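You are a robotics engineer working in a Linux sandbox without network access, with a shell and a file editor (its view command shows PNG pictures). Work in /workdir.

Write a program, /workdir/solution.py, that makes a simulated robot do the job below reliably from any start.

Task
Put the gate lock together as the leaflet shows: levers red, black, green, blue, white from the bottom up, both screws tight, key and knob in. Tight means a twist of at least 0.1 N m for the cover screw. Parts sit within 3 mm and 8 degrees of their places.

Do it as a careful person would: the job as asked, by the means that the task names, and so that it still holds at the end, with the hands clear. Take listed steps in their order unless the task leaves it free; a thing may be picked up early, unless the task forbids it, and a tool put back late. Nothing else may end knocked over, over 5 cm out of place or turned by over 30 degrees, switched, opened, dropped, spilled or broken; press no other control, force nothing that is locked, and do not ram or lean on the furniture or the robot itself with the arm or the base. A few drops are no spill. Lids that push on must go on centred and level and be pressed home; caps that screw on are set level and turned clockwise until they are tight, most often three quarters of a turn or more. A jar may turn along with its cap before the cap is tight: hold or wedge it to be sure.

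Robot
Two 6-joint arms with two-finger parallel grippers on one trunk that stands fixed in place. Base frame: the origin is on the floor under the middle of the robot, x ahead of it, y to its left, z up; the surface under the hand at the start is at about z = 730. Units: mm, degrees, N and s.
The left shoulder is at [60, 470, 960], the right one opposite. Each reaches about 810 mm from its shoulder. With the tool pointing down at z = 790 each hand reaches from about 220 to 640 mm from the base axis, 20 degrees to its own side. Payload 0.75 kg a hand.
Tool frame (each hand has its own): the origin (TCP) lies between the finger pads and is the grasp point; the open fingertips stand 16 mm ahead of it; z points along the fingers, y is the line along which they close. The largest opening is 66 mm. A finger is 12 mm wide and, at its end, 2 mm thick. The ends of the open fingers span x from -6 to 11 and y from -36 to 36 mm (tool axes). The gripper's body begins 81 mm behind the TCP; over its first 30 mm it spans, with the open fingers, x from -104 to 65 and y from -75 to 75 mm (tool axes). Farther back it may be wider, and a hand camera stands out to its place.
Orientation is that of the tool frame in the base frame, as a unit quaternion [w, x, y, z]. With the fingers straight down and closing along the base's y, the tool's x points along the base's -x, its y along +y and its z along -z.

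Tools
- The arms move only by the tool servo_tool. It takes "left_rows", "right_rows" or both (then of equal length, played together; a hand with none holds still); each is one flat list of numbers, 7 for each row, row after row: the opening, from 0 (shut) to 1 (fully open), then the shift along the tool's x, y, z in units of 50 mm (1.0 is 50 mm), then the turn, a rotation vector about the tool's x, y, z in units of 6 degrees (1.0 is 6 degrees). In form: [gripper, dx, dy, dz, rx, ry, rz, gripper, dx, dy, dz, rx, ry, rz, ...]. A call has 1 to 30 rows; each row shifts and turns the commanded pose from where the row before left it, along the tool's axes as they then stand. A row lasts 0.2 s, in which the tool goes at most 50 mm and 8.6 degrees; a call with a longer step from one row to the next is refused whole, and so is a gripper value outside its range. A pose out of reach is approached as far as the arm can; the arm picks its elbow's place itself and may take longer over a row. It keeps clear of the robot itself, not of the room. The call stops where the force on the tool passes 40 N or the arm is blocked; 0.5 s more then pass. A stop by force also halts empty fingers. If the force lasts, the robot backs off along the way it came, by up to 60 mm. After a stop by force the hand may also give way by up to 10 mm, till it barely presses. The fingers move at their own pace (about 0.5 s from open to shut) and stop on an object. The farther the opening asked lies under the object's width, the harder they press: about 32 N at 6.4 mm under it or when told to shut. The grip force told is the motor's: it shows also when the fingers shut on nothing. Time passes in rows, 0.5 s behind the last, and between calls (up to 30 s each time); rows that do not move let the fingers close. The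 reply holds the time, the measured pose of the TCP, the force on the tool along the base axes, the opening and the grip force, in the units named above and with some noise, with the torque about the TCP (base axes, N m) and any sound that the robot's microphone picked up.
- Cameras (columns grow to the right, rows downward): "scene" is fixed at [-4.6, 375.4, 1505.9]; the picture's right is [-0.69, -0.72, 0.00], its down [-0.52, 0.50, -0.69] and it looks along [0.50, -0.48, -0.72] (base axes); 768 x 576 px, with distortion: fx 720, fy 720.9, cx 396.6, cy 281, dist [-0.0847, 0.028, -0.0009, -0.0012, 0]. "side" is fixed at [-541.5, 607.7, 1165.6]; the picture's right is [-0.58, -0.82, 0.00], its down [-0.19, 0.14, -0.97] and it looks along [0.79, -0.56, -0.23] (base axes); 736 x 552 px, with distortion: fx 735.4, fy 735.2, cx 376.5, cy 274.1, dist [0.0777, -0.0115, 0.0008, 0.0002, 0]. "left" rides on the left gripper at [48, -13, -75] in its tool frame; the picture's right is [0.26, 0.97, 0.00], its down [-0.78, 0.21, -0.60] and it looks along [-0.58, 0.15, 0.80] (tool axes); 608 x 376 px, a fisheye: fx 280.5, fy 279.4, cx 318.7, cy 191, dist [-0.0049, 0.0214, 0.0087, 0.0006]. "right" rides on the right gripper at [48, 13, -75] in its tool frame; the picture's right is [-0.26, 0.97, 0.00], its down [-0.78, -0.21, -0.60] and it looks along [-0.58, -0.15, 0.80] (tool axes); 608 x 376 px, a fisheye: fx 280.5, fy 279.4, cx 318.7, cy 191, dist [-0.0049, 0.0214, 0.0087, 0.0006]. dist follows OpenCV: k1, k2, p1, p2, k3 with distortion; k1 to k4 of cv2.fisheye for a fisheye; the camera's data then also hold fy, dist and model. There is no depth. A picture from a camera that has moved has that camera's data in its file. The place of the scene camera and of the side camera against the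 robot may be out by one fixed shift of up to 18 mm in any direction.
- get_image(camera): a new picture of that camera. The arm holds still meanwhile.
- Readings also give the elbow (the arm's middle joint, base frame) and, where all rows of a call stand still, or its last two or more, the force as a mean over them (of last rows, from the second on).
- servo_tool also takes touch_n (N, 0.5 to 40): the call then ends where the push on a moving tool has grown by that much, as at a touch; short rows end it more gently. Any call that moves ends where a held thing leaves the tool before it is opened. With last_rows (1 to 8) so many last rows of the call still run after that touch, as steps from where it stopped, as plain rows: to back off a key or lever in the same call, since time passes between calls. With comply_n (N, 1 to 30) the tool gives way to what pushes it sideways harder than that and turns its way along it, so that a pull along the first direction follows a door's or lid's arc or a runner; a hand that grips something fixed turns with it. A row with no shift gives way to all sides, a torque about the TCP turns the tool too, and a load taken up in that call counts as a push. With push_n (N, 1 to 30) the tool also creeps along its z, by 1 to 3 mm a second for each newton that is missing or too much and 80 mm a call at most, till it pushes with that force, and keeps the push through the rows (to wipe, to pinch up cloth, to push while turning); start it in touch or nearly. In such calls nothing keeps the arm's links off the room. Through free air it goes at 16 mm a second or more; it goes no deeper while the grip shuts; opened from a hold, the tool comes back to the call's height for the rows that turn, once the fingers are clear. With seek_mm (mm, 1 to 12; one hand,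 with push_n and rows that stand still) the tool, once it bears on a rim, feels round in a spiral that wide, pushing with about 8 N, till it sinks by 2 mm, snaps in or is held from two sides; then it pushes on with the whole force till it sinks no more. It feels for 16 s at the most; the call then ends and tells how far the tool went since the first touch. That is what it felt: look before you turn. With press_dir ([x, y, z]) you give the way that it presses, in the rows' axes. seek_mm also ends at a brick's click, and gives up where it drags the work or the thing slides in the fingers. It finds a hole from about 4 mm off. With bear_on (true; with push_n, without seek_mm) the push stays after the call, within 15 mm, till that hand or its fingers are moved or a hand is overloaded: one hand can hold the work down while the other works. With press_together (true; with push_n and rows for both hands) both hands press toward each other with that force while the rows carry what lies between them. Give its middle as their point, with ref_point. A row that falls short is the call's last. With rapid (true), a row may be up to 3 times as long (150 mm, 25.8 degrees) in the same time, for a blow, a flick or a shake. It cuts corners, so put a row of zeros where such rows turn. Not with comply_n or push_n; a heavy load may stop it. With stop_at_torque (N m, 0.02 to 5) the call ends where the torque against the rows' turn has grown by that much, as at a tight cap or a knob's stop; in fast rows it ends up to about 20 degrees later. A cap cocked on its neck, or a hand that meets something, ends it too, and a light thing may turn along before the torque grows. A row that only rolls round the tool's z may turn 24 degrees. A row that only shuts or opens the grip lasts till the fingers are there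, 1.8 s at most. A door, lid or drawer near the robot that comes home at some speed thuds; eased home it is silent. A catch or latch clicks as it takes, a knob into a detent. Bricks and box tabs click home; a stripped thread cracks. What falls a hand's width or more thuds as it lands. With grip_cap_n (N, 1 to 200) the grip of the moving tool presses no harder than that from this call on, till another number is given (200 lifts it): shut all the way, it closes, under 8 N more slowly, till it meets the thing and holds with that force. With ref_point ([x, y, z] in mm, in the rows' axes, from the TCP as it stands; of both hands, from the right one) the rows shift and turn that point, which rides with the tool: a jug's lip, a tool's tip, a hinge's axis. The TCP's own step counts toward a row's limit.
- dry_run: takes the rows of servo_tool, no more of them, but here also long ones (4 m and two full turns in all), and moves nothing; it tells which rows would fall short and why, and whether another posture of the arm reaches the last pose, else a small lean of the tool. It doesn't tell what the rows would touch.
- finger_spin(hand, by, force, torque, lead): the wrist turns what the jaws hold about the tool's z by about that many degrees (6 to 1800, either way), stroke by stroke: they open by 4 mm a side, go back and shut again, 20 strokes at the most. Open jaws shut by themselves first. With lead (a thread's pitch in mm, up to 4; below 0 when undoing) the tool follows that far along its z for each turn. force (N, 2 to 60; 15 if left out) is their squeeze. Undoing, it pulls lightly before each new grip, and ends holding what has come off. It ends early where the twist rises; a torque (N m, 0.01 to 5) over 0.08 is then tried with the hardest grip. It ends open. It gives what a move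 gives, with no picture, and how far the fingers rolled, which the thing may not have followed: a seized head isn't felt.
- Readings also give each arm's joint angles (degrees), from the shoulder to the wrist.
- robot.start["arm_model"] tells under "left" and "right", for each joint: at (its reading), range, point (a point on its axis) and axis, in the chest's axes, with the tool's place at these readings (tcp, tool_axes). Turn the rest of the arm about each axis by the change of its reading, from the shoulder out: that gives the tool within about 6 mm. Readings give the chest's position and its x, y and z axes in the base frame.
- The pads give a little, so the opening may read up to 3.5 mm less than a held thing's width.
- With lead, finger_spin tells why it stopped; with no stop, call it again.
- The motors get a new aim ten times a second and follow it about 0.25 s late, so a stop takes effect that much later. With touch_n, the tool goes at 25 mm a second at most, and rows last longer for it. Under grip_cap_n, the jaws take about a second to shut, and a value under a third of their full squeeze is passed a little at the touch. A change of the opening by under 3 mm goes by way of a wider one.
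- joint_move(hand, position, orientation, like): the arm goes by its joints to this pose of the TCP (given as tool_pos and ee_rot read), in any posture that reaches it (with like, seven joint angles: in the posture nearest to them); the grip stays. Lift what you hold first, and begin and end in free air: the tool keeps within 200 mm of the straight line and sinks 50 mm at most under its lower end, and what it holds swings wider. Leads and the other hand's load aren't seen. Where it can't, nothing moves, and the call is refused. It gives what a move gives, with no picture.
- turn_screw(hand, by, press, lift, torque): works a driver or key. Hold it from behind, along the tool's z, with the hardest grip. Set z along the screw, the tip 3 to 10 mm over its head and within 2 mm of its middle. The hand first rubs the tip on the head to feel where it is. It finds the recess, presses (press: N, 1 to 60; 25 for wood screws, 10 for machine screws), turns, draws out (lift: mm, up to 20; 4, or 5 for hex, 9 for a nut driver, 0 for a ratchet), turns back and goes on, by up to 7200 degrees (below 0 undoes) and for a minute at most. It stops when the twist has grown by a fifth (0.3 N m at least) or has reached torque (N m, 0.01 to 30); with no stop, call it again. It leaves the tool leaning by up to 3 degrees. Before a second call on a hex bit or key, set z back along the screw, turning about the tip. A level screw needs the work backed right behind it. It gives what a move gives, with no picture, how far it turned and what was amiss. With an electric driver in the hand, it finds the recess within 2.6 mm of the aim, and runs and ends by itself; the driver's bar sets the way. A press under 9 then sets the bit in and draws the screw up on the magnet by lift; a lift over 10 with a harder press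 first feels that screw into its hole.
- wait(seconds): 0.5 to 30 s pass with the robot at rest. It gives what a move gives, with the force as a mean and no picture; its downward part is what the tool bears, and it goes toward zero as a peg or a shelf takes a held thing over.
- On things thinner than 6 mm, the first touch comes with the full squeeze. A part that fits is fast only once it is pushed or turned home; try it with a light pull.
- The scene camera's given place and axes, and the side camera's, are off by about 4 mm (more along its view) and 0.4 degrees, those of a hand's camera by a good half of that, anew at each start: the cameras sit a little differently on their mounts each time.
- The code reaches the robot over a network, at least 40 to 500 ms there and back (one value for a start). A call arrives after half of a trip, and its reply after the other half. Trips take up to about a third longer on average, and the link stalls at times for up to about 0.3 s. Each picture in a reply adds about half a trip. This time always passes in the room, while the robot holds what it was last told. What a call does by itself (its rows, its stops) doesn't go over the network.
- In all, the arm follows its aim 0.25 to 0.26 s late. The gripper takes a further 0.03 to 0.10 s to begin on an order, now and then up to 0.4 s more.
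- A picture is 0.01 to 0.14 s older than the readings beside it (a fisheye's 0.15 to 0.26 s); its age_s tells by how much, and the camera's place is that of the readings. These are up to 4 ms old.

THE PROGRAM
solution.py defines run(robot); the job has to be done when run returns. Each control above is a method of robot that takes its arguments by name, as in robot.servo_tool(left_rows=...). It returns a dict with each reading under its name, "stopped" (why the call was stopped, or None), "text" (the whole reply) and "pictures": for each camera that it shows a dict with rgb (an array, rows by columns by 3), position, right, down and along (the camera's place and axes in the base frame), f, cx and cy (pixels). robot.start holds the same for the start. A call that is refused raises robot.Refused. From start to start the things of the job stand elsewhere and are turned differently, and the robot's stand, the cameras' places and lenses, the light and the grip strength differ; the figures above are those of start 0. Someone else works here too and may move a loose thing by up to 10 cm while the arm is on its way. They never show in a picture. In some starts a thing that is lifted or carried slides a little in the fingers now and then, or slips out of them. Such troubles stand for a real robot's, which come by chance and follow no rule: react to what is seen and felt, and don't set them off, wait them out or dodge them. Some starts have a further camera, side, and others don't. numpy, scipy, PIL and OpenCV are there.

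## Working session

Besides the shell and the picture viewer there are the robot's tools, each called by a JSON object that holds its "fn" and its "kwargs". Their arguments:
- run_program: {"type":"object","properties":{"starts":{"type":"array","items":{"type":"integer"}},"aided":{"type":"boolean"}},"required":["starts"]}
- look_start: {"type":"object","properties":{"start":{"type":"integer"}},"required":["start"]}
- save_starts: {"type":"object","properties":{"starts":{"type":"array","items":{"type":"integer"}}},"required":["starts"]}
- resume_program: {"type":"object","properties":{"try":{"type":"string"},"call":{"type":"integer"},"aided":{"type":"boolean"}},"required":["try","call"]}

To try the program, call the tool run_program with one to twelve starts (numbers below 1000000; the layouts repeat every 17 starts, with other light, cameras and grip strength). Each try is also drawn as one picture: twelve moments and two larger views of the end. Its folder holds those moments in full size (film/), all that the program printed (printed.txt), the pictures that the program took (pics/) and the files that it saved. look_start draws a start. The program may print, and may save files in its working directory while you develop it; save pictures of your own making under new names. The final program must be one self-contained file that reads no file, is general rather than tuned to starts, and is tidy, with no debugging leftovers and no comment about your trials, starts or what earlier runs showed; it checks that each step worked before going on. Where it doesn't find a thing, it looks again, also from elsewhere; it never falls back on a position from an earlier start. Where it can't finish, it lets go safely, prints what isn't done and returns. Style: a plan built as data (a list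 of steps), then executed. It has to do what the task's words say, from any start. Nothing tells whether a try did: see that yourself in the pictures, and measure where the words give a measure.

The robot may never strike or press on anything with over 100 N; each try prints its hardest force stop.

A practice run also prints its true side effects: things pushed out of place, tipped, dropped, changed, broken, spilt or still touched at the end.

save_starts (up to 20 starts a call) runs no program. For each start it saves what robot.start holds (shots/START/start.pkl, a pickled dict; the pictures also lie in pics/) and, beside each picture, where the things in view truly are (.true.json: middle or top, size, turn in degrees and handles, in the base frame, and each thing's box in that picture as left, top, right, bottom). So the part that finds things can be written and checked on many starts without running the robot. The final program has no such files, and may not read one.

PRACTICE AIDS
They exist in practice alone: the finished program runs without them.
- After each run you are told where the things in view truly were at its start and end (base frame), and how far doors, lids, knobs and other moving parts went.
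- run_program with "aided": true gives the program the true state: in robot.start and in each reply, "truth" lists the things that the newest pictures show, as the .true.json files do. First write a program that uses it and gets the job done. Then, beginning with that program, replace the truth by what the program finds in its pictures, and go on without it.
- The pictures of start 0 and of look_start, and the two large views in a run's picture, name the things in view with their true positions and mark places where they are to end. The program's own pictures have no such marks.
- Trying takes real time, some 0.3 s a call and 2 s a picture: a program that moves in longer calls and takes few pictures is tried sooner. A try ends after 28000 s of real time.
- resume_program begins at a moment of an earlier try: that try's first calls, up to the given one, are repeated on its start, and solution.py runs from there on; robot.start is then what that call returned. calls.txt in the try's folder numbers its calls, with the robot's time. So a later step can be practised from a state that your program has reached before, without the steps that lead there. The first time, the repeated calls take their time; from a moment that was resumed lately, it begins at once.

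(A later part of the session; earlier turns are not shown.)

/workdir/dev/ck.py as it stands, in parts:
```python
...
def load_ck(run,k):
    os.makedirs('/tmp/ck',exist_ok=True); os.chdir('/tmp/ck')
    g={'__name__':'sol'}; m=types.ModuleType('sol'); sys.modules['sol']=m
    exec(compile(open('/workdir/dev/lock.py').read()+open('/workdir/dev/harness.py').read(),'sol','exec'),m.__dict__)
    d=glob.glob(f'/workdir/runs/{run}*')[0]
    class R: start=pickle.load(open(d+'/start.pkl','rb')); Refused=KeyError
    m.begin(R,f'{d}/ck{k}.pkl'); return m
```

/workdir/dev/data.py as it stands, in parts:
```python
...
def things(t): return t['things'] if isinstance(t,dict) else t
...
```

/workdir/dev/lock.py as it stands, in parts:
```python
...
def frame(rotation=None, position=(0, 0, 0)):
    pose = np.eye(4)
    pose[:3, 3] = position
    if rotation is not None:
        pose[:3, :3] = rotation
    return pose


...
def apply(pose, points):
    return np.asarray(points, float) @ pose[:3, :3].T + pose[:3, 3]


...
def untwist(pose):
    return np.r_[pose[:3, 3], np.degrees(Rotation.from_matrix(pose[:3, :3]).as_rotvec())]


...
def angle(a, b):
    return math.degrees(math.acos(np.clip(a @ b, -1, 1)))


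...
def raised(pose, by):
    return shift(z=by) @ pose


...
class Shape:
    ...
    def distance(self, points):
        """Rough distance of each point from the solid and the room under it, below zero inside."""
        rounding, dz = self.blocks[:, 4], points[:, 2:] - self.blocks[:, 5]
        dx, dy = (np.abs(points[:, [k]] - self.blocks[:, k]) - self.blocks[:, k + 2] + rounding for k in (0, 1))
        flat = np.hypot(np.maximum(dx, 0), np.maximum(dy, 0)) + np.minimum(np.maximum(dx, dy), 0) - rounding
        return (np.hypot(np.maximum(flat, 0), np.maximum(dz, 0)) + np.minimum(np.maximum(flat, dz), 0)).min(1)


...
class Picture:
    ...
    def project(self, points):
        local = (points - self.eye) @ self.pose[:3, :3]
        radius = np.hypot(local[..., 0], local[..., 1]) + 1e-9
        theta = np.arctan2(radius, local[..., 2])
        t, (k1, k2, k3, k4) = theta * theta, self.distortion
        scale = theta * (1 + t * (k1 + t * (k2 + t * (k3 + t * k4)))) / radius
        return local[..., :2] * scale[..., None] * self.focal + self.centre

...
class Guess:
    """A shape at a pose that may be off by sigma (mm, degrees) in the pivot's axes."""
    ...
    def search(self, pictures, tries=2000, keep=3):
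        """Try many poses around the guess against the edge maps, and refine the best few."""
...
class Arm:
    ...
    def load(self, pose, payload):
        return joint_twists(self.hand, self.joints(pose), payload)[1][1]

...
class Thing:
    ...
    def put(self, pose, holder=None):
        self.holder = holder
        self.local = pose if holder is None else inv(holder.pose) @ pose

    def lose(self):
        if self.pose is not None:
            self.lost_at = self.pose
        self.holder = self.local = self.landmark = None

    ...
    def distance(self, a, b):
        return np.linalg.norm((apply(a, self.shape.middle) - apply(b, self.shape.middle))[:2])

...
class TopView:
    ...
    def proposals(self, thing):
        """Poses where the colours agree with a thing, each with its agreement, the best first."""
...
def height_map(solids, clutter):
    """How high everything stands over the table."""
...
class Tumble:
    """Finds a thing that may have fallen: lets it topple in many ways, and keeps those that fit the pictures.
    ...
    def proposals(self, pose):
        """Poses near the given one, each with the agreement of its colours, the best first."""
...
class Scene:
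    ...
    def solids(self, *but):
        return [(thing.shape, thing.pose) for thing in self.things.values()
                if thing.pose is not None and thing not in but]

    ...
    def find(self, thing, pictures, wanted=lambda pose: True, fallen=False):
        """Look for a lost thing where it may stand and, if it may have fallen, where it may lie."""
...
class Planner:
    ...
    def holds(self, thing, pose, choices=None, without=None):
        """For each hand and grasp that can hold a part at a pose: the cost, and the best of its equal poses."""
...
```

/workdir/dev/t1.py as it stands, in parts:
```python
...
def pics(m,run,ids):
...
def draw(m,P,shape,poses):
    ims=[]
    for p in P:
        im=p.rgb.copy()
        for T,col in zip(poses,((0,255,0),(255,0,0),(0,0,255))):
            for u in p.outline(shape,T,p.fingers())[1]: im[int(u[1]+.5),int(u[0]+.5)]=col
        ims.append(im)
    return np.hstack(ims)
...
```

```bash
cd /workdir; for s in 94 95 96 97 99 100 101 102 108; do echo "== $s"; awk '/^STEP 16/,/^STEP 19/' runs/063_start$s/dbg.txt | grep -E "STEP|miss|more|straighten|tip |roll|!!" | cut -c1-130 | awk '{printf "%s | ", $0} END {print ""}' | sed 's/  */ /g; s/\[[^]]*\] \[[^]]*\] |/|/g' | cut -c1-1700; done
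```

```text
== 94
STEP 16 tighten the first screw call 567 t 972.5 wall 2894 | tip right [[171.33 -2.85 1.5 ] | tip left [[114.25 -0.43 -38.72] | tip right [[ 2.61 -1.83 170.94] | miss [-1.36 0.26 22.78] | miss [-1.57 -1.87 2.49] | miss [-0.1 1.44 4.15] | miss [-0.16 -0.53 4.84] | !! servo_tool 633 stopped in row 9 (right hand): the torque grew by the amount asked; the commanded pose is now the measured one | roll 179.5 stopped in row 9 (right hand): the torque grew by the amount -0.005 30 32.7 [-0.8 -0.1 -1.2] before [([459.0, -136.0, | more 34.3 0.13492202681858775 [ 1. -0.1 10.4] | more 38.6 0.2016583428479825 [2.6 0. 7.9] | more 42.4 0.4348018825952889 [ 0. -2.7 8.2] | straighten [11.03 9.47] | straighten [11.29 9.65] | straighten [5.72 7.29] | STEP 17 tighten the second screw call 642 t 1101.8 wall 3287 | tip right [[ -4.23 -4.46 171.12] | tip right [[ -4.78 -4.65 171.15] | miss [-0.26 0.26 21.07] | miss [-2.64 -1.68 2.18] | miss [-1.82 0.81 3.43] | miss [ 1.12 -0.99 3.43] | roll 290.6 0.014 129 32.4 [2. 0.1 5.9] before [([447.0, -129.0, 755.0], 40.0), ([374.0, -270.0, 755.0], 11.0)] | 
== 95
STEP 16 tighten the first screw call 508 t 770.3 wall 2590 | tip right [[171.18 3.16 -15.68] | tip left [[-107.02 1.35 -36.71] | tip right [[ -4.61 -2.01 171.42] | miss [ 7.66 0.12 21.53] | miss [-0.27 0.5 3.56] | roll 283.4 0.04 130 33.3 [ 0.5 -0.4 5.2] before [([435.0, -76.0, 755.0], 171.0), ([338.0, -202.0, 755.0], 30.0)] | straighten [-0.15 5.02] | straighten [-1.09 4.38] | straighten [-3.46 3.19] | tip right [[ -5.56 -1.26 171.03] | miss [-2.91 -3.4 14.3 ] | miss [0.29 0.3 3.77] | !! servo_tool 587 stopped in row 9 (right hand): the torque grew by the amount asked; the commanded pose is now the measured one | roll 163.5 stopped in row 9 (right hand): the torque grew by the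 amount 0.009 43 33.3 [1.1 1.4 0.4] before [([435.0, -76.0, 755. | more 47.6 0.034102015509306145 [ 2. 1.5 12.7] | more 52.3 0.0637628567110452 [2.5 1.3 9.2] | more 55.8 0.34470668623964873 [ 2.3 -0.1 8.3] | straighten [7.79 6.92] | straighten [7.84 6.9 ] | straighten [-0.87 2.51] | STEP 17 tighten the second screw call 595 t 930.0 wall 3088 | tip right [[ -4.58 -5.68 170.95] | miss [ 0.36 2.03 19.23] | miss [-1.6 -2.1 4.35] | miss [ 2.02 -0.25 3.49] | miss [-0.58 0.62 5.01] | !! servo_tool 624 stopped in row 12 (right hand): the torque grew by the amount asked; the commanded pose is now the measured on | roll 152.0 stopped in row 12 (right hand): the torque grew by the amoun -0.029 97 32.8 [-1.2 -0.1 1.3] before [([435.0, -76.0, | more 101.8 -0.007861049694312594 [-1.6 -1.1 12.3] | more 106.2 0.061102102734077776 [0.1 0.9 6.7] | more 110.4 0.2509447542231815 [ 0.2 0.1 10.4] | more 114.4 0.32220971527840375 [ 0.1 -0.6 5.7] | straighten [-5.4 5.38] | straighten [-5.34 5.25] | straighten [1.07 2.34] |
== 96
STEP 16 tighten the first screw call 576 t 773.0 wall 3006 | tip right [[172.88 3.17 24.22] | tip left [[115.26 -2.92 -37.7 ] | tip right [[ 1.81 -5.31 172.22] | miss [-0.5 2.21 22.35] | miss [0.17 0.31 4.85] | !! servo_tool 630 stopped in row 5 (right hand): the torque grew by the amount asked; the commanded pose is now the measured one | roll 161.0 stopped in row 5 (right hand): the torque grew by the amount 0.055 -4 32.2 [-3.6 -3.4 -2.2] before [([440.0, -51.0, 7 | more 0.6 -0.012308783421714037 [3.4 1.7 8.8] | more 5.5 0.05286828900714872 [ 0.8 -0.3 4.6] | more 8.5 0.3714609157605032 [ 2.6 2.1 12.8] | straighten [4.04 3.91] | straighten [2.91 3.6 ] | straighten [-0.62 3.67] | STEP 17 tighten the second screw call 639 t 864.5 wall 3286 | tip right [[ -5.29 -4.89 172.4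 ] | miss [-3.79 9.72 28.94] | miss [0.32 0.38 4.46] | !! servo_tool 656 stopped in row 6 (right hand): the torque grew by the amount asked; the commanded pose is now the measured one | roll 291.7 stopped in row 6 (right hand): the torque grew by the amount -0.026 -113 32.4 [ 1.2 2.5 -1.8] before [([439.0, -51.0 | more -109.7 0.1067347793783243 [-1.6 -3.2 12.7] | more -104.5 0.12583488098510906 [-0.3 -1.2 7.1] | more -100.9 0.4007095729923062 [-2.6 -3.6 7.6] | straighten [-14.81 3.28] | straighten [-8.41 3.54] | straighten [1.51 2.48] | STEP 18 put the screwdriver back call 663 t 898.8 wall 3435 | tip right [[ 2.26 -3.05 172.39] | STEP 19 put the key in call 677 t 919.2 wall 3473 | 
== 97
STEP 16 tighten the first screw call 573 t 861.6 wall 2735 | tip right [[172.75 -2.76 -18.34] | tip left [[116.68 -1.36 -33. ] | tip right [[ 3.47 -1.45 170.83] | miss [-2.29 -1.62 21.31] | miss [-0.89 -1.1 2.98] | miss [-0.11 0.5 3.65] | !! servo_tool 632 stopped in row 8 (right hand): the torque grew by the amount asked; the commanded pose is now the measured one | roll 182.2 stopped in row 8 (right hand): the torque grew by the amount -0.031 10 32.6 [ 1.3 0.6 -0.4] before [([448.0, -63.0, | more 13.9 0.041825138464680944 [2.9 2.2 9.1] | more 18.4 0.06336951115286837 [1.4 0.4 9.6] | more 21.9 0.34444629067306864 [1.6 0.6 8.8] | straighten [8.45 7.96] | straighten [5.25 7.24] | straighten [0.91 5.9 ] | STEP 17 tighten the second screw call 641 t 971.6 wall 3106 | tip right [[ 0.15 -2.95 171.4 ] | miss [-5.27 13.54 24.05] | miss [ 1.03 -2. 3.53] | miss [-1.91 -0.17 3.41] | miss [ 0.76 -0.14 3.95] | roll 291.9 0.054 130 32.2 [ 0.5 -0.6 6.2] before [([441.0, -58.0, 755.0], -113.0), ([362.0, -197.0, 755.0], -68.0)] | straighten [4.19 0.77] | straighten [2.75 0.78] | tip right [[ -2.35 -1.43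 171.66] | miss [-4.34 2.19 16.95] | miss [-0.05 -1.19 4.15] | miss [-1.05 -1.62 2.68] | miss [1.13 0.36 2.38] | !! servo_tool 703 stopped in row 7 (right hand): the torque grew by the amount asked; the commanded pose is now the measured one | roll 292.7 stopped in row 7 (right hand): the torque grew by the amount -0.053 -108 32.5 [ 0.1 1.2 -1.4] before [([441.0, -58.0 | more -104.5 0.11323763414895839 [-0.9 -1.3 13.1] | more -100.5 0.30971282434224084 [-1.3 -0.5 8.5] | straighten [-7.05 -0.65] | straighten [-6.18 -0.26] | straighten [-0.95 0.28] | STEP 18 put the screwdriver back call 709
== 99
STEP 16 tighten the first screw call 523 t 674.7 wall 2359 | tip right [[171.81 1.78 -13.87] | tip left [[-107.32 1.74 -35.1 ] | tip right [[ 3.09 -2.64 171.67] | miss [ 1. 0.8 19.89] | miss [-0.03 -0.1 4.5 ] | !! servo_tool 580 stopped in row 8 (right hand): the torque grew by the amount asked; the commanded pose is now the measured one | roll 290.7 stopped in row 8 (right hand): the torque grew by the amount 0.006 -98 33.4 [-1.9 -3. 0.1] before [([357.0, -165.0, | more -93.6 0.029849162089475974 [ 1.3 1. 12.2] | more -88.6 -0.004397088111471748 [-1. -1.3 8. ] | more -85.8 0.3512727003667392 [ 0.1 -0.7 11.9] | straighten [-4.2 0.3] | straighten [-4.18 0.55] | straighten [-3.6 0.43] | STEP 17 tighten the second screw call 589 t 781.8 wall 2679 | tip right [[ 2.63 1.35 171.04] | miss [-3.56 2.65 18.73] | miss [1.35 0.11 3.1 ] | miss [0.99 0.9 4.69] | !! servo_tool 612 stopped in row 5 (right hand): the torque grew by the amount asked; the commanded pose is now the measured one | roll 290.0 stopped in row 5 (right hand): the torque grew by the amount -0.05 -134 33.1 [-1.2 -0.1 0.6] before [([357.0, -165.0 | more -129.4 0.028414834802155817 [ 0.8 -1.8 11.7] | more -124.4 0.028310300930773954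 [ 0.3 -1.6 7.8] | more -121.5 0.33426328128436955 [ 1.2 -1.8 10.5] | straighten [-8.45 -1.96] | straighten [-3.65 -1.32] | straighten [-0.57 -1.2 ] | STEP 18 put the screwdriver back call 619 t 817.7 wall 2812 | tip right [[ 3.05 2.55 170.7 ] | STEP 19 put the key in call 633 t 841.0 wall 2842 | 
== 100
STEP 16 tighten the first screw call 515 t 749.3 wall 2697 | tip right [[171.59 2.57 4.55] | tip left [[-106.84 -1.35 -35.21] | tip right [[ -4.05 1.3 171.08] | miss [ 2.67 0.71 19.7 ] | miss [ 2.19 -0.73 3.3 ] | miss [-0.33 1.72 3.6 ] | miss [ 0.67 -0.19 4.57] | !! servo_tool 583 stopped in row 7 (right hand): the torque grew by the amount asked; the commanded pose is now the measured one | roll 278.0 stopped in row 7 (right hand): the torque grew by the amount 0.015 -92 33.5 [-1.6 -0.4 0.6] before [([450.0, -51.0, | more -88.2 0.05586179170978685 [-1.1 -0.8 7.5] | more -84.4 0.22598468284829254 [-4.6 -5.7 4.7] | more -80.0 0.32139699247272985 [-3.1 -3.8 8.1] | straighten [-8.33 1.03] | straighten [-7.54 0.93] | straighten [3.11 1.77] | STEP 17 tighten the second screw call 592 t 872.9 wall 3046 | tip right [[ 2.38 3.76 171.32] | miss [-3.64 -0.83 13.32] | miss [ 1.26 -0.43 3.54] | miss [-0.68 0.48 3.13] | !! servo_tool 615 stopped in row 9 (right hand): the torque grew by the amount asked; the commanded pose is now the measured one | roll 286.9 stopped in row 9 (right hand): the torque grew by the amount -0.039 -74 33.1 [0.2 2.5 1.9] before [([450.0, -51.0, 75 | more -69.7 0.012536860330909857 [-1.7 -0.1 10.3] | more -64.4 -0.008659743260260401 [-2.4 -0.6 5.4] | more -61.6 0.3481451375102563 [-1.7 -1.3 9.6] | straighten [ 6.25 -2.23] | straighten [ 6. -2.17] | straighten [-0.35 -1.87] | STEP 18 put the screwdriver back call 622 t 913.0 wall 3192 | tip right [[ -4.51 4.08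 170.66] | STEP 19 put the key in call 636 t 933.9 wall 3227 | 
== 101
STEP 16 tighten the first screw call 554 t 818.4 wall 2803 | tip right [[172.77 -1.36 3.5 ] | tip left [[116.76 -0.88 -37.38] | tip right [[ 2.81 0.43 172.26] | miss [-0.98 0.27 23.38] | miss [ 0.95 -1.69 4.65] | miss [-1.43 0.48 4.7 ] | miss [ 0.65 -0.05 4.55] | !! servo_tool 619 stopped in row 4 (right hand): the torque grew by the amount asked; the commanded pose is now the measured one | roll 201.5 stopped in row 4 (right hand): the torque grew by the amount -0.015 -54 32.6 [1. 0.5 0.6] before [([490.0, -163.0, 7 | more -49.4 0.009669781164552074 [2.2 2. 9. ] | more -44.4 0.07427318798308848 [2.2 1.4 7.2] | more -41.3 0.3867884409572139 [1.8 0.9 6.9] | straighten [4.61 3.93] | straighten [2.36 2.74] | straighten [-0.9 1.86] | STEP 17 tighten the second screw call 627 t 928.5 wall 3184 | tip right [[ -2.79 -1.92 172.03] | miss [ 3.98 6.6 29.11] | miss [-0.62 2.91 3.9 ] | miss [ 0.87 -2.95 3.98] | miss [-0.01 -0.07 4.15] | roll 151.8 0.221 129 32.3 [1.5 0.4 8.3] before [([489.0, -163.0, 755.0], -150.0), ([403.0, -296.0, 755.0], -143.0)] | straighten [3.19 4.7 ] | straighten [-0.41 3.67] | straighten [-1.47 3.09] | tip right [[ -4.7 -2.09 171.88] | miss [ 1.87 -6.66 18.64] | miss [0.67 0.14 4.28] | !! servo_tool 678 stopped in row 8 (right hand): the torque grew by the amount asked; the commanded pose is now the measured one | roll 151.8 stopped in row 8 (right hand): the torque grew by the amount -0.005 43 32.4 [-1.2 -0.7 -0.6] before [([489.0, -163.0, | more 47.0 0.03645080976768325 [0.5 0.1 9.2] | more 52.3 0.029827356869064223 [-0.1 -0.5 5.4] | more 55.2 0.3364215724060999 [-0.7 -1.4 7.4] | straighten [0.44 2.6 ] | STEP 18 put the screwdriver back call 683 t 1011.7 w
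== 102
STEP 16 tighten the first screw call 512 t 684.6 wall 2291 | tip right [[169.12 0.2 -36.65] | tip left [[-108.08 1.48 -33.93] | tip right [[ 0.13 -1.38 171.7 ] | miss [ 2.44 -1.26 21.07] | miss [ 0.6 -0.09 3.99] | !! servo_tool 569 stopped in row 9 (right hand): the torque grew by the amount asked; the commanded pose is now the measured one | roll 288.0 stopped in row 9 (right hand): the torque grew by the amount 0.009 -79 32.6 [-1.3 -1.7 -2.8] before [([393.0, -200.0, | more -74.3 0.04251864620969512 [-1. 0.1 8.7] | more -69.7 0.011794559850775524 [-5.5 -3.3 1.9] | more -66.4 0.3595782238840625 [ 0. 0.7 12.7] | straighten [0.91 1.32] | STEP 17 tighten the second screw call 575 t 794.0 wall 2592 | tip right [[ -2.17 0.82 171.86] | miss [-1.27 -0.43 11.16] | miss [ 0.62 -1.58 4.47] | miss [-0.3 1.07 5.73] | !! servo_tool 598 stopped in row 4 (right hand): the torque grew by the amount asked; the commanded pose is now the measured one | roll 287.3 stopped in row 4 (right hand): the torque grew by the amount -0.002 -134 32.6 [1.1 0.7 1.4] before [([393.0, -200.0, | more -129.5 0.07731710200179355 [ 0.5 -0.8 12.6] | more -124.5 0.1394575306879662 [-0.8 -0.6 0.7] | more -121.6 0.385445713496706 [ 0.1 -1.7 8.4] | straighten [-10.24 0.45] | straighten [-3.64 0.47] | straighten [0.66 0.57] | STEP 18 put the screwdriver back call 605 t 831.5 wall 2726 | tip right [[ 3.71 0.17 171.29] | STEP 19 put the key in call 626 t 869.6 wall 2787 | 
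== 108
STEP 16 tighten the first screw call 532 t 734.2 wall 2561 | tip right [[173.31 1.31 3.19] | tip left [[-106.73 0.96 -37.08] | tip right [[ -4.58 -5.82 171.32] | miss [ 1.71 0.28 21.19] | miss [ 0.68 -1.75 5.5 ] | miss [ 0.35 -0.38 3.99] | !! servo_tool 594 stopped in row 4 (right hand): the torque grew by the amount asked; the commanded pose is now the measured one | roll 278.8 stopped in row 4 (right hand): the torque grew by the amount -0.059 -129 33.3 [-2.1 -1.8 -2.1] before [([339.0, -186. | more -124.9 0.07071403896308366 [2.6 1.6 9. ] | more -120.2 0.07649890617181157 [-2.2 -3.4 1.5] | more -116.4 0.3251150387851387 [ 3.9 2.2 10.9] | straighten [-13.84 2.29] | straighten [-7.16 0.65] | straighten [ 2.6 -0.45] | STEP 17 tighten the second screw call 602 t 848.3 wall 2848 | tip right [[ 0.82 -0.9 170.82] | miss [-0.39 0.93 21.88] | miss [-0.79 -0.01 4.47] | roll 288.5 0.038 129 33.4 [1.9 0.6 3.4] before [([339.0, -186.0, 755.0], -45.0), ([440.0, -62.0, 755.0], -28.0)] | straighten [ 3.1 -2.53] | straighten [ 3.29 -2.38] | straighten [ 1.67 -1.48] | tip right [[ -6.7 0.78 170.3 ] | miss [-5.52 0.2 14.07] | miss [-0.86 -0.39 4.69] | !! servo_tool 641 stopped in row 8 (right hand): the torque grew by the amount asked; the commanded pose is now the measured one | roll 288.7 stopped in row 8 (right hand): the torque grew by the amount -0.04 -91 33.3 [ 0.4 1.9 -0.6] before [([339.0, -186.0, | more -87.0 0.06493810613910678 [-0.2 -1. 10.6] | more -82.6 0.2121193127492122 [ 0.2 -1.3 6.8] | more -78.0 0.2960538922884542 [-0.7 -0.8 8.4] | more -73.8 0.4094332588783962 [-0.6 -2.1 8.4] | straighten [-9.44 9.97] | straighten [0.49 5.71] | straighten [0.4 0.02] | STEP 18 put the s
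```

```bash
cd /workdir/dev; cat c1.py; python3 - <<'EOF'
import pickle,numpy as np
np.set_printoptions(precision=1,suppress=True,linewidth=200)
for c in pickle.load(open('/workdir/runs/063_start108/calls.pkl','rb')):
    if 663<=c['call']<=695: print(c['call'],c['hand'],len(c['aims']),'tcp',c['pose'][:3,3],'q',c['q'],'aim-q',(c['aims'][-1]-c['q']) if len(c['aims']) else '',c['direction'],c['force'])
EOF
python3 vf.py 063_start108 341,343,341p 3 110
```

```text
from util import *
import sys
C=pickle.load(open(glob.glob(f'/workdir/runs/{sys.argv[1]}/calls.pkl')[0],'rb'))
for c in C:
    if int(sys.argv[2])<=c['call']<=int(sys.argv[3]): print(c['call'],c['hand'],len(c['aims']),'tcp',c['pose'][:3,3].round(1),'tip',apply(c['pose'],(0,0,171)).round(1),'q',c['q'].round(1),'F',c['force'],c['torque'])
663 right 13 tcp [583.4 -45.8 864.4] q [ 48.6  61.1  35.  -36.8  62.9  64.9] aim-q [ 0.1  0.2 -2.3 -0.4  0.7 -0.3] [-1.  1. -1. -1.  1.  1.] [-1.8 -2.  -0.2]
665 right 1 tcp [582.3 -42.1 845.8] q [ 49.1  63.2  34.6 -37.9  61.8  65.4] aim-q [-0.1 -0.3 -1.2 -0.4 -0.2  0.2] [ 1.  1. -1. -1. -1.  1.] [-3.  -4.3 -0.1]
666 right 1 tcp [582.1 -44.1 833.3] q [ 49.3  63.2  37.6 -40.5  59.3  68. ] aim-q [ 0.1 -0.2 -1.3 -0.2  0.5 -0.2] [ 1.  1.  1. -1. -1.  1.] [0.2 1.4 0.1]
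667 right 1 tcp [581.3 -43.4 827.1] q [ 49.7  64.1  37.2 -42.1  59.5  68.9] aim-q [-0.  -0.9  0.4 -0.8 -1.   0.9] [ 1.  1.  1. -1. -1.  1.] [-4.2 -4.6  1.1]
668 right 1 tcp [585.1 -41.7 831. ] q [ 49.9  64.1  37.2 -43.8  58.5  70.3] aim-q [ 0.1 -2.5  1.3 -0.7 -0.9  1. ] [ 1. -1.  1. -1. -1.  1.] [ 0.   1.  -0.4]
669 right 1 tcp [585.2 -41.5 831.4] q [ 49.9  64.1  37.2 -43.9  58.5  70.4] aim-q [ 0.1 -2.6  1.3 -0.6 -0.8  0.9] [ 1. -1.  1. -1. -1.  1.] [ 0.1 -0.2 -1.2]
670 right 3 tcp [585.8 -41.1 873.3] q [ 49.9  61.7  34.  -42.   63.   66.5] aim-q [-0.  -2.7 -0.   0.1 -0.4  0.2] [ 0. -1. -1.  1.  1. -1.] [ 0.8  0.5 -2.5]
671 left 0 tcp [327.5 440.2 927.5] q [ -6.8 -10.5 128.2   0.1  63.2  -9.2] aim-q  [ 1. -1.  1. -1.  1.  1.] [0.1 0.2 0.3]
672 right 0 tcp [585.8 -40.7 874.2] q [ 49.9  61.6  33.9 -42.   63.   66.5] aim-q  [ 0. -1. -1.  1.  1. -1.] [ 0.  -0.1 -0.8]
673 right 2 tcp [584.4 -43.  868.6] q [ 48.9  62.1  32.4 -37.   64.2  63.8] aim-q [-0.1 -0.1 -1.4  0.4  0.4 -0.6] [-1.  1. -1.  1.  1. -1.] [-3.4 -3.1 -0.6]
675 right 1 tcp [583.9 -43.  846. ] q [ 48.9  63.2  34.5 -37.9  61.6  65.8] aim-q [ 0.  -0.2 -0.6 -0.4  0.2 -0.3] [ 0.  1.  1. -1. -1.  1.] [0.3 0.9 0.8]
676 right 1 tcp [582.7 -40.4 838.3] q [ 49.6  63.9  35.2 -40.3  60.6  67.4] aim-q [-0.2 -0.8  0.7 -0.4 -0.5  0.4] [ 1.  1.  1. -1. -1.  1.] [-0.1  1.2  0.9]
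677 right 1 tcp [586.8 -41.1 839.8] q [ 49.6  63.9  35.7 -42.3  59.6  68.8] aim-q [ 0.2 -2.5  1.6 -0.6 -0.9  1. ] [ 1. -1.  1. -1. -1.  1.] [ 3.8  3.9 -0.3]
678 right 1 tcp [582.5 -43.1 830.4] q [ 49.9  63.7  37.8 -43.4  59.   70.2] aim-q [ 0.1 -2.8  0.2 -0.6 -0.3  0.2] [ 1. -1.  1. -1. -1.  1.] [ 4.9  5.3 -1.4]
679 right 1 tcp [582.8 -43.9 825.7] q [ 49.9  63.7  39.1 -44.4  57.8  71.7] aim-q [ 0.  -0.2 -0.9 -0.   0.1 -0.5] [ 0.  1.  1. -1. -1.  1.] [0.2 1.3 1.7]
680 right 0 tcp [582.9 -43.3 825.1] q [ 49.9  63.7  39.2 -44.4  57.5  71.4] aim-q  [ 0.  1.  1. -1. -1.  1.] [0.  0.5 2.7]
681 right 4 tcp [582.7 -42.2 863.6] q [ 49.9  61.2  36.6 -42.2  61.5  67.2] aim-q [-0.  -3.1 -0.6  0.   0.4  0.1] [ 0. -1. -1.  1.  1. -1.] [ 0.5  0.9 -3. ]
682 right 1 tcp [583.9 -43.3 865.2] q [ 49.8  61.   36.8 -42.2  61.4  67. ] aim-q [ 0.1 -2.9  0.1 -0.4  0.5  0.4] [-0. -1.  1. -1.  1.  1.] [ 2.3  3.1 -1.8]
684 right 7 tcp [ 343.8 -116.3  875.1] q [ 68.8  23.6 104.  -53.8  56.3 104.7] aim-q [-0.2 -1.7 -0.6 -0.  -0.3 -0.6] [ 1. -1.  1. -1. -1.  1.] [ 0.7  3.5 -1.7]
686 right 1 tcp [ 346.6 -116.3  865.3] q [ 68.5  24.5 105.  -55.9  54.2 107.9] aim-q [ 0.  -0.  -0.1 -0.6 -0.   0.6] [-1.  1.  1. -1. -1.  1.] [-0.3  0.6  0.5]
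688 right 1 tcp [ 346.8 -117.7  859.8] q [ 68.5  24.9 105.9 -57.3  53.2 110.6] aim-q [ 0.3 -0.3  0.1 -0.5 -0.2  0.3] [ 1.  1.  1. -1. -1.  1.] [-0.3  0.4  0.5]
689 right 1 tcp [ 345.2 -117.8  854.6] q [ 68.8  25.3 106.9 -58.9  52.1 112.8] aim-q [ 0.2 -0.3  0.2 -0.6 -0.1  0.7] [ 1.  1.  1. -1. -1.  1.] [0.1 1.2 0.5]
690 right 1 tcp [ 344.1 -117.   852.3] q [ 69.2  25.4 107.9 -61.4  51.4 115.9] aim-q [-0.1 -0.1  0.2  0.  -0.3  0.3] [ 1.  1.  1. -1. -1.  1.] [-0.2  0.9  4.5]
691 right 1 tcp [ 344.1 -116.5  852.2] q [ 69.3  25.4 108.  -61.6  51.4 116. ] aim-q [-0.3  0.1  0.2  0.5 -0.4  0.4] [-1.  1.  1.  1. -1.  1.] [-1.7 -0.2  9.6]
692 right 11 tcp [ 345.4 -115.8  851.9] q [ 69.1  25.7 107.5 -61.2  51.4 115.8] aim-q [ 0.1 -1.7  0.6  0.1  0.1  0.4] [ 1. -1.  1.  0.  1.  1.] [0.8 2.4 1. ]
693 right 1 tcp [ 346.  -114.9  852.2] q [ 69.1  25.6 107.7 -61.9  51.1 116.2] aim-q [-0.  -0.1  0.5  0.3 -0.1  0.3] [-0.  1.  1. -1. -1.  1.] [-1.5 -0.5  7.6]
694 right 11 tcp [ 345.1 -116.9  851.8] q [ 69.1  25.5 107.8 -61.3  51.4 116.1] aim-q [ 0.1 -1.6  0.4  0.1  0.1  0.1] [ 1. -1.  1.  0.  1.  1.] [ 1.1  3.5 -0.6]
695 right 1 tcp [ 344.7 -117.   851.8] q [ 69.2  25.6 107.9 -61.6  51.5 116.5] aim-q [-0.1  0.   0.3  0.2 -0.5 -0. ] [ 0.  1.  1.  0. -1.  1.] [-0.4  0.7  5.8]
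```

View /workdir/m1.png

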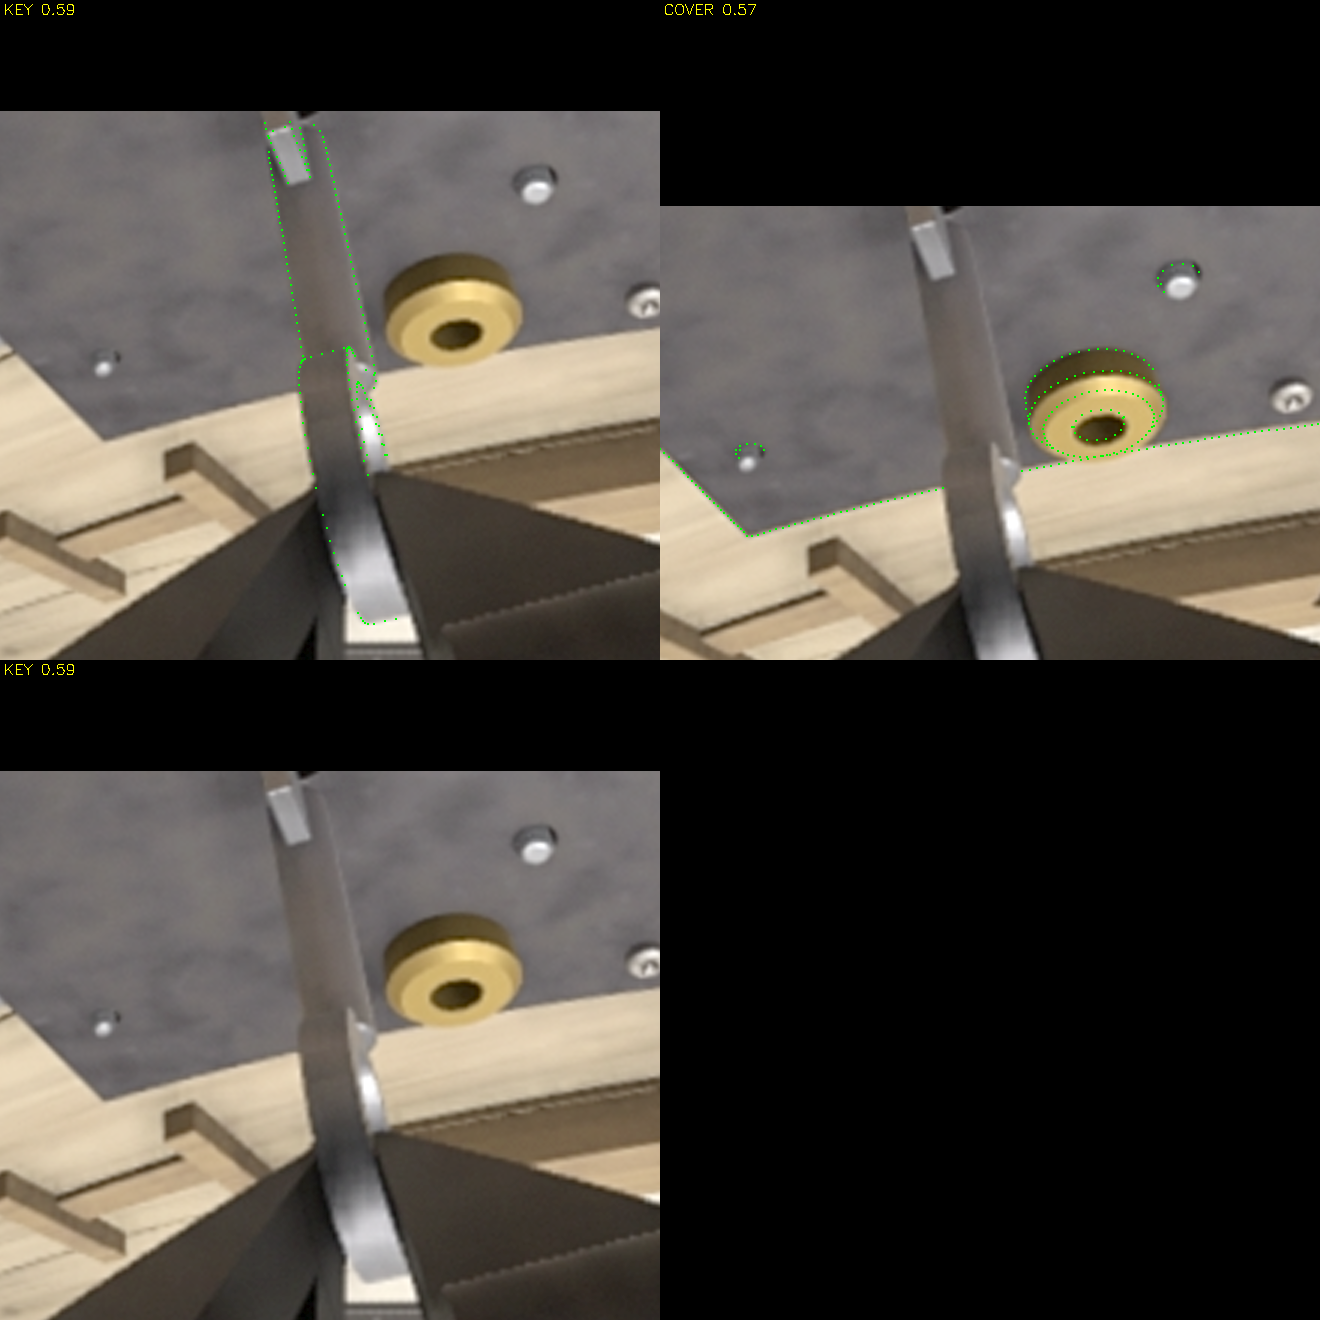

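```bash
cd /workdir/dev; cat ck.py; cat > t10.py <<'EOF'
from t1 import *
import pickle
m=load_ck('063_start103',13); sc=m.HANDS.scene; t=sc.things['second screw']
t.put(m.raised(t.pose,45)); t.lose(); P=pics(m,'063_start103',357); t0=time.process_time()
print(m.untwist(t.lost_at))
T=m.Tumble(t,P,m.height_map(sc.solids(),sc.clutter)); pr=T.proposals(t.lost_at)
for ag,pose in pr[:12]:
    f=m.Guess(t.shape,pose,m.frame(None,m.apply(pose,t.shape.middle)),(2,2,2,2,2,2),sc.solids()).search(P)
    print('  ',round(ag,2),m.apply(pose,t.centre),pose[:3,2],round(f.score,2),round(f.support))
t0=time.process_time()
print(sc.find(t,P,lambda pose:t.distance(pose,t.lost_at)<170,True),m.apply(t.pose,t.shape.middle),t.pose[:3,2],time.process_time()-t0)
im=draw(m,P,t.shape,[t.pose]); cr=[]
for k,p in enumerate(P):
    x,y=p.project(np.array([258,17,734.])).astype(int); x+=608*k
    cr.append(np.vstack([cv2.resize(a[y-30:y+30,x-30:x+30],None,fx=6,fy=6,interpolation=cv2.INTER_CUBIC) for a in(np.hstack([q.rgb for q in P]),im)]))
cv2.imwrite('/workdir/m1.png',np.hstack(cr)[...,::-1])
h=m.Planner(sc).holds(t,t.pose); print([(a.hand,round(m.angle(g.pose[:3,2],-m.UP)),round(c,1)) for (a,g),(c,_) in h.items()])
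EOF
OMP_NUM_THREADS=1 python3 t10.py; grep -n "^SCREW" -A4 ../src/25_models.py; grep -n "^FOLLOWER" -A4 ../src/25_models.py;  grep -n "^KEY =" -A8 ../src/25_models.py;  grep -n "^KNOB =" -A6 ../src/25_models.py
```

```text
'''load a checkpoint offline'''
import sys,os,pickle,types,glob
def load_ck(run,k):
    os.makedirs('/tmp/ck',exist_ok=True); os.chdir('/tmp/ck')
    g={'__name__':'sol'}; m=types.ModuleType('sol'); sys.modules['sol']=m
    exec(compile(open('/workdir/dev/lock.py').read()+open('/workdir/dev/harness.py').read(),'sol','exec'),m.__dict__)
    d=glob.glob(f'/workdir/runs/{run}*')[0]
    class R: start=pickle.load(open(d+'/start.pkl','rb')); Refused=KeyError
    m.begin(R,f'{d}/ck{k}.pkl'); return m
[268.73  35.88 774.99   0.     0.    -0.02]
   0.97 [405.91 -27.94 773.01] [ 0.51 -0.25 -0.82] 0.46 73
   0.97 [402.69 -26.15 778.1 ] [ 0.48 -0.29 -0.83] 0.51 136
   0.97 [410.46 -28.84 765.33] [ 0.5  -0.31 -0.81] 0.46 46
   0.97 [405.21 -25.98 775.84] [-0.47  0.09  0.88] 0.5 44
   0.97 [410.08 -29.02 766.56] [-0.5   0.05  0.86] 0.64 55
   0.97 [408.44 -28.33 768.1 ] [-0.51  0.04  0.86] 0.59 56
   0.97 [405.36 -28.33 772.58] [ 0.46 -0.34 -0.82] 0.54 107
   0.97 [407.42 -27.33 770.53] [-0.46  0.06  0.88] 0.57 55
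   0.97 [406.27 -27.37 771.51] [-0.45  0.24  0.86] 0.54 47
   0.97 [406.54 -28.46 771.82] [-0.48  0.32  0.82] 0.54 48
   0.97 [408.45 -28.39 767.63] [-0.51  0.02  0.86] 0.56 55
   0.97 [409.95 -27.73 768.51] [-0.48  0.08  0.88] 0.59 52
True [402.16 -24.72 780.61] [ 0.48 -0.29 -0.83] 12.726280394
[]
38:SCREW = Shape([
39-    (lathe([(1.9, 0), (2.75, 1), (2.75, 20)], sides=12), "steel"),
40-    (lathe([(5.4, 20), (5.4, 22), (5.05, 23), (4.3, 23.7), (3, 24)]), "steel")], 0.8)
41:SCREW_HEAD = np.array([0, 0, 24.0])
42-DOME = Shape([(lathe([(4.8, -2.3), (4.1, -0.8), (2.6, 0)]), "steel")], 0.8)      # what shines of a screw's head
43-
44-KEY = Shape([
45-    (rod(0, 68, 17.85, -2.9, 2.9, 24)[..., [2, 0, 1]], "steel"),
27:FOLLOWER = Shape([
28-    (rod(0, 0, 10.2, 0, 24.2, 24), "brass"), (box(-4.3, 4.3, -4.3, 4.3, 0, 24.2), "hole"),
29-    (box(-16.05, -8.4, -10.95, 10.95, 5.75, 16.45), "brass")], 1.2)
30-
31-KEYHOLE = np.r_[np.roll(circle(2, -36.3, 6.1, 12), 2, 0)[:-1], [(-1.1, -54.5), (5.1, -54.5)]]
44:KEY = Shape([
45-    (rod(0, 68, 17.85, -2.9, 2.9, 24)[..., [2, 0, 1]], "steel"),
46-    (rod(0, 68, 13.2, -2.9, 2.9, 24)[..., [2, 0, 1]], "hole"),
47-    (rod(0, 0, 4.7, 0, 52.3), "steel"), (box(-1.75, 1.75, -16.2, -4.1, 0.8, 15), "steel")], 1.5)
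48-
49-KNOB = Shape([
50-    (box(-3.7, 3.7, -3.7, 3.7, -0.6, 31), "steel"), (rod(0, 0, 10.8, 31, 37, 20), "brass"), (rod(0, 0, 8, 37, 44), "brass"),
51-    (lathe([(11, 44), (17, 47), (20.9, 51), (23, 57), (22.2, 62), (19, 68), (10, 71.5), (2, 72.5)], sides=24), "brass")],
52-    1.5)
49:KNOB = Shape([
50-    (box(-3.7, 3.7, -3.7, 3.7, -0.6, 31), "steel"), (rod(0, 0, 10.8, 31, 37, 20), "brass"), (rod(0, 0, 8, 37, 44), "brass"),
51-    (lathe([(11, 44), (17, 47), (20.9, 51), (23, 57), (22.2, 62), (19, 68), (10, 71.5), (2, 72.5)], sides=24), "brass")],
52-    1.5)
53-
54-DRIVER = Shape([(lathe(profile, sides=sides)[..., [2, 0, 1]], kind) for profile, sides, kind in (
55-    ([(5.5, -102.5), (11.8, -99.5), (15.7, -94), (16, -86)], 20, "plastic"),
```

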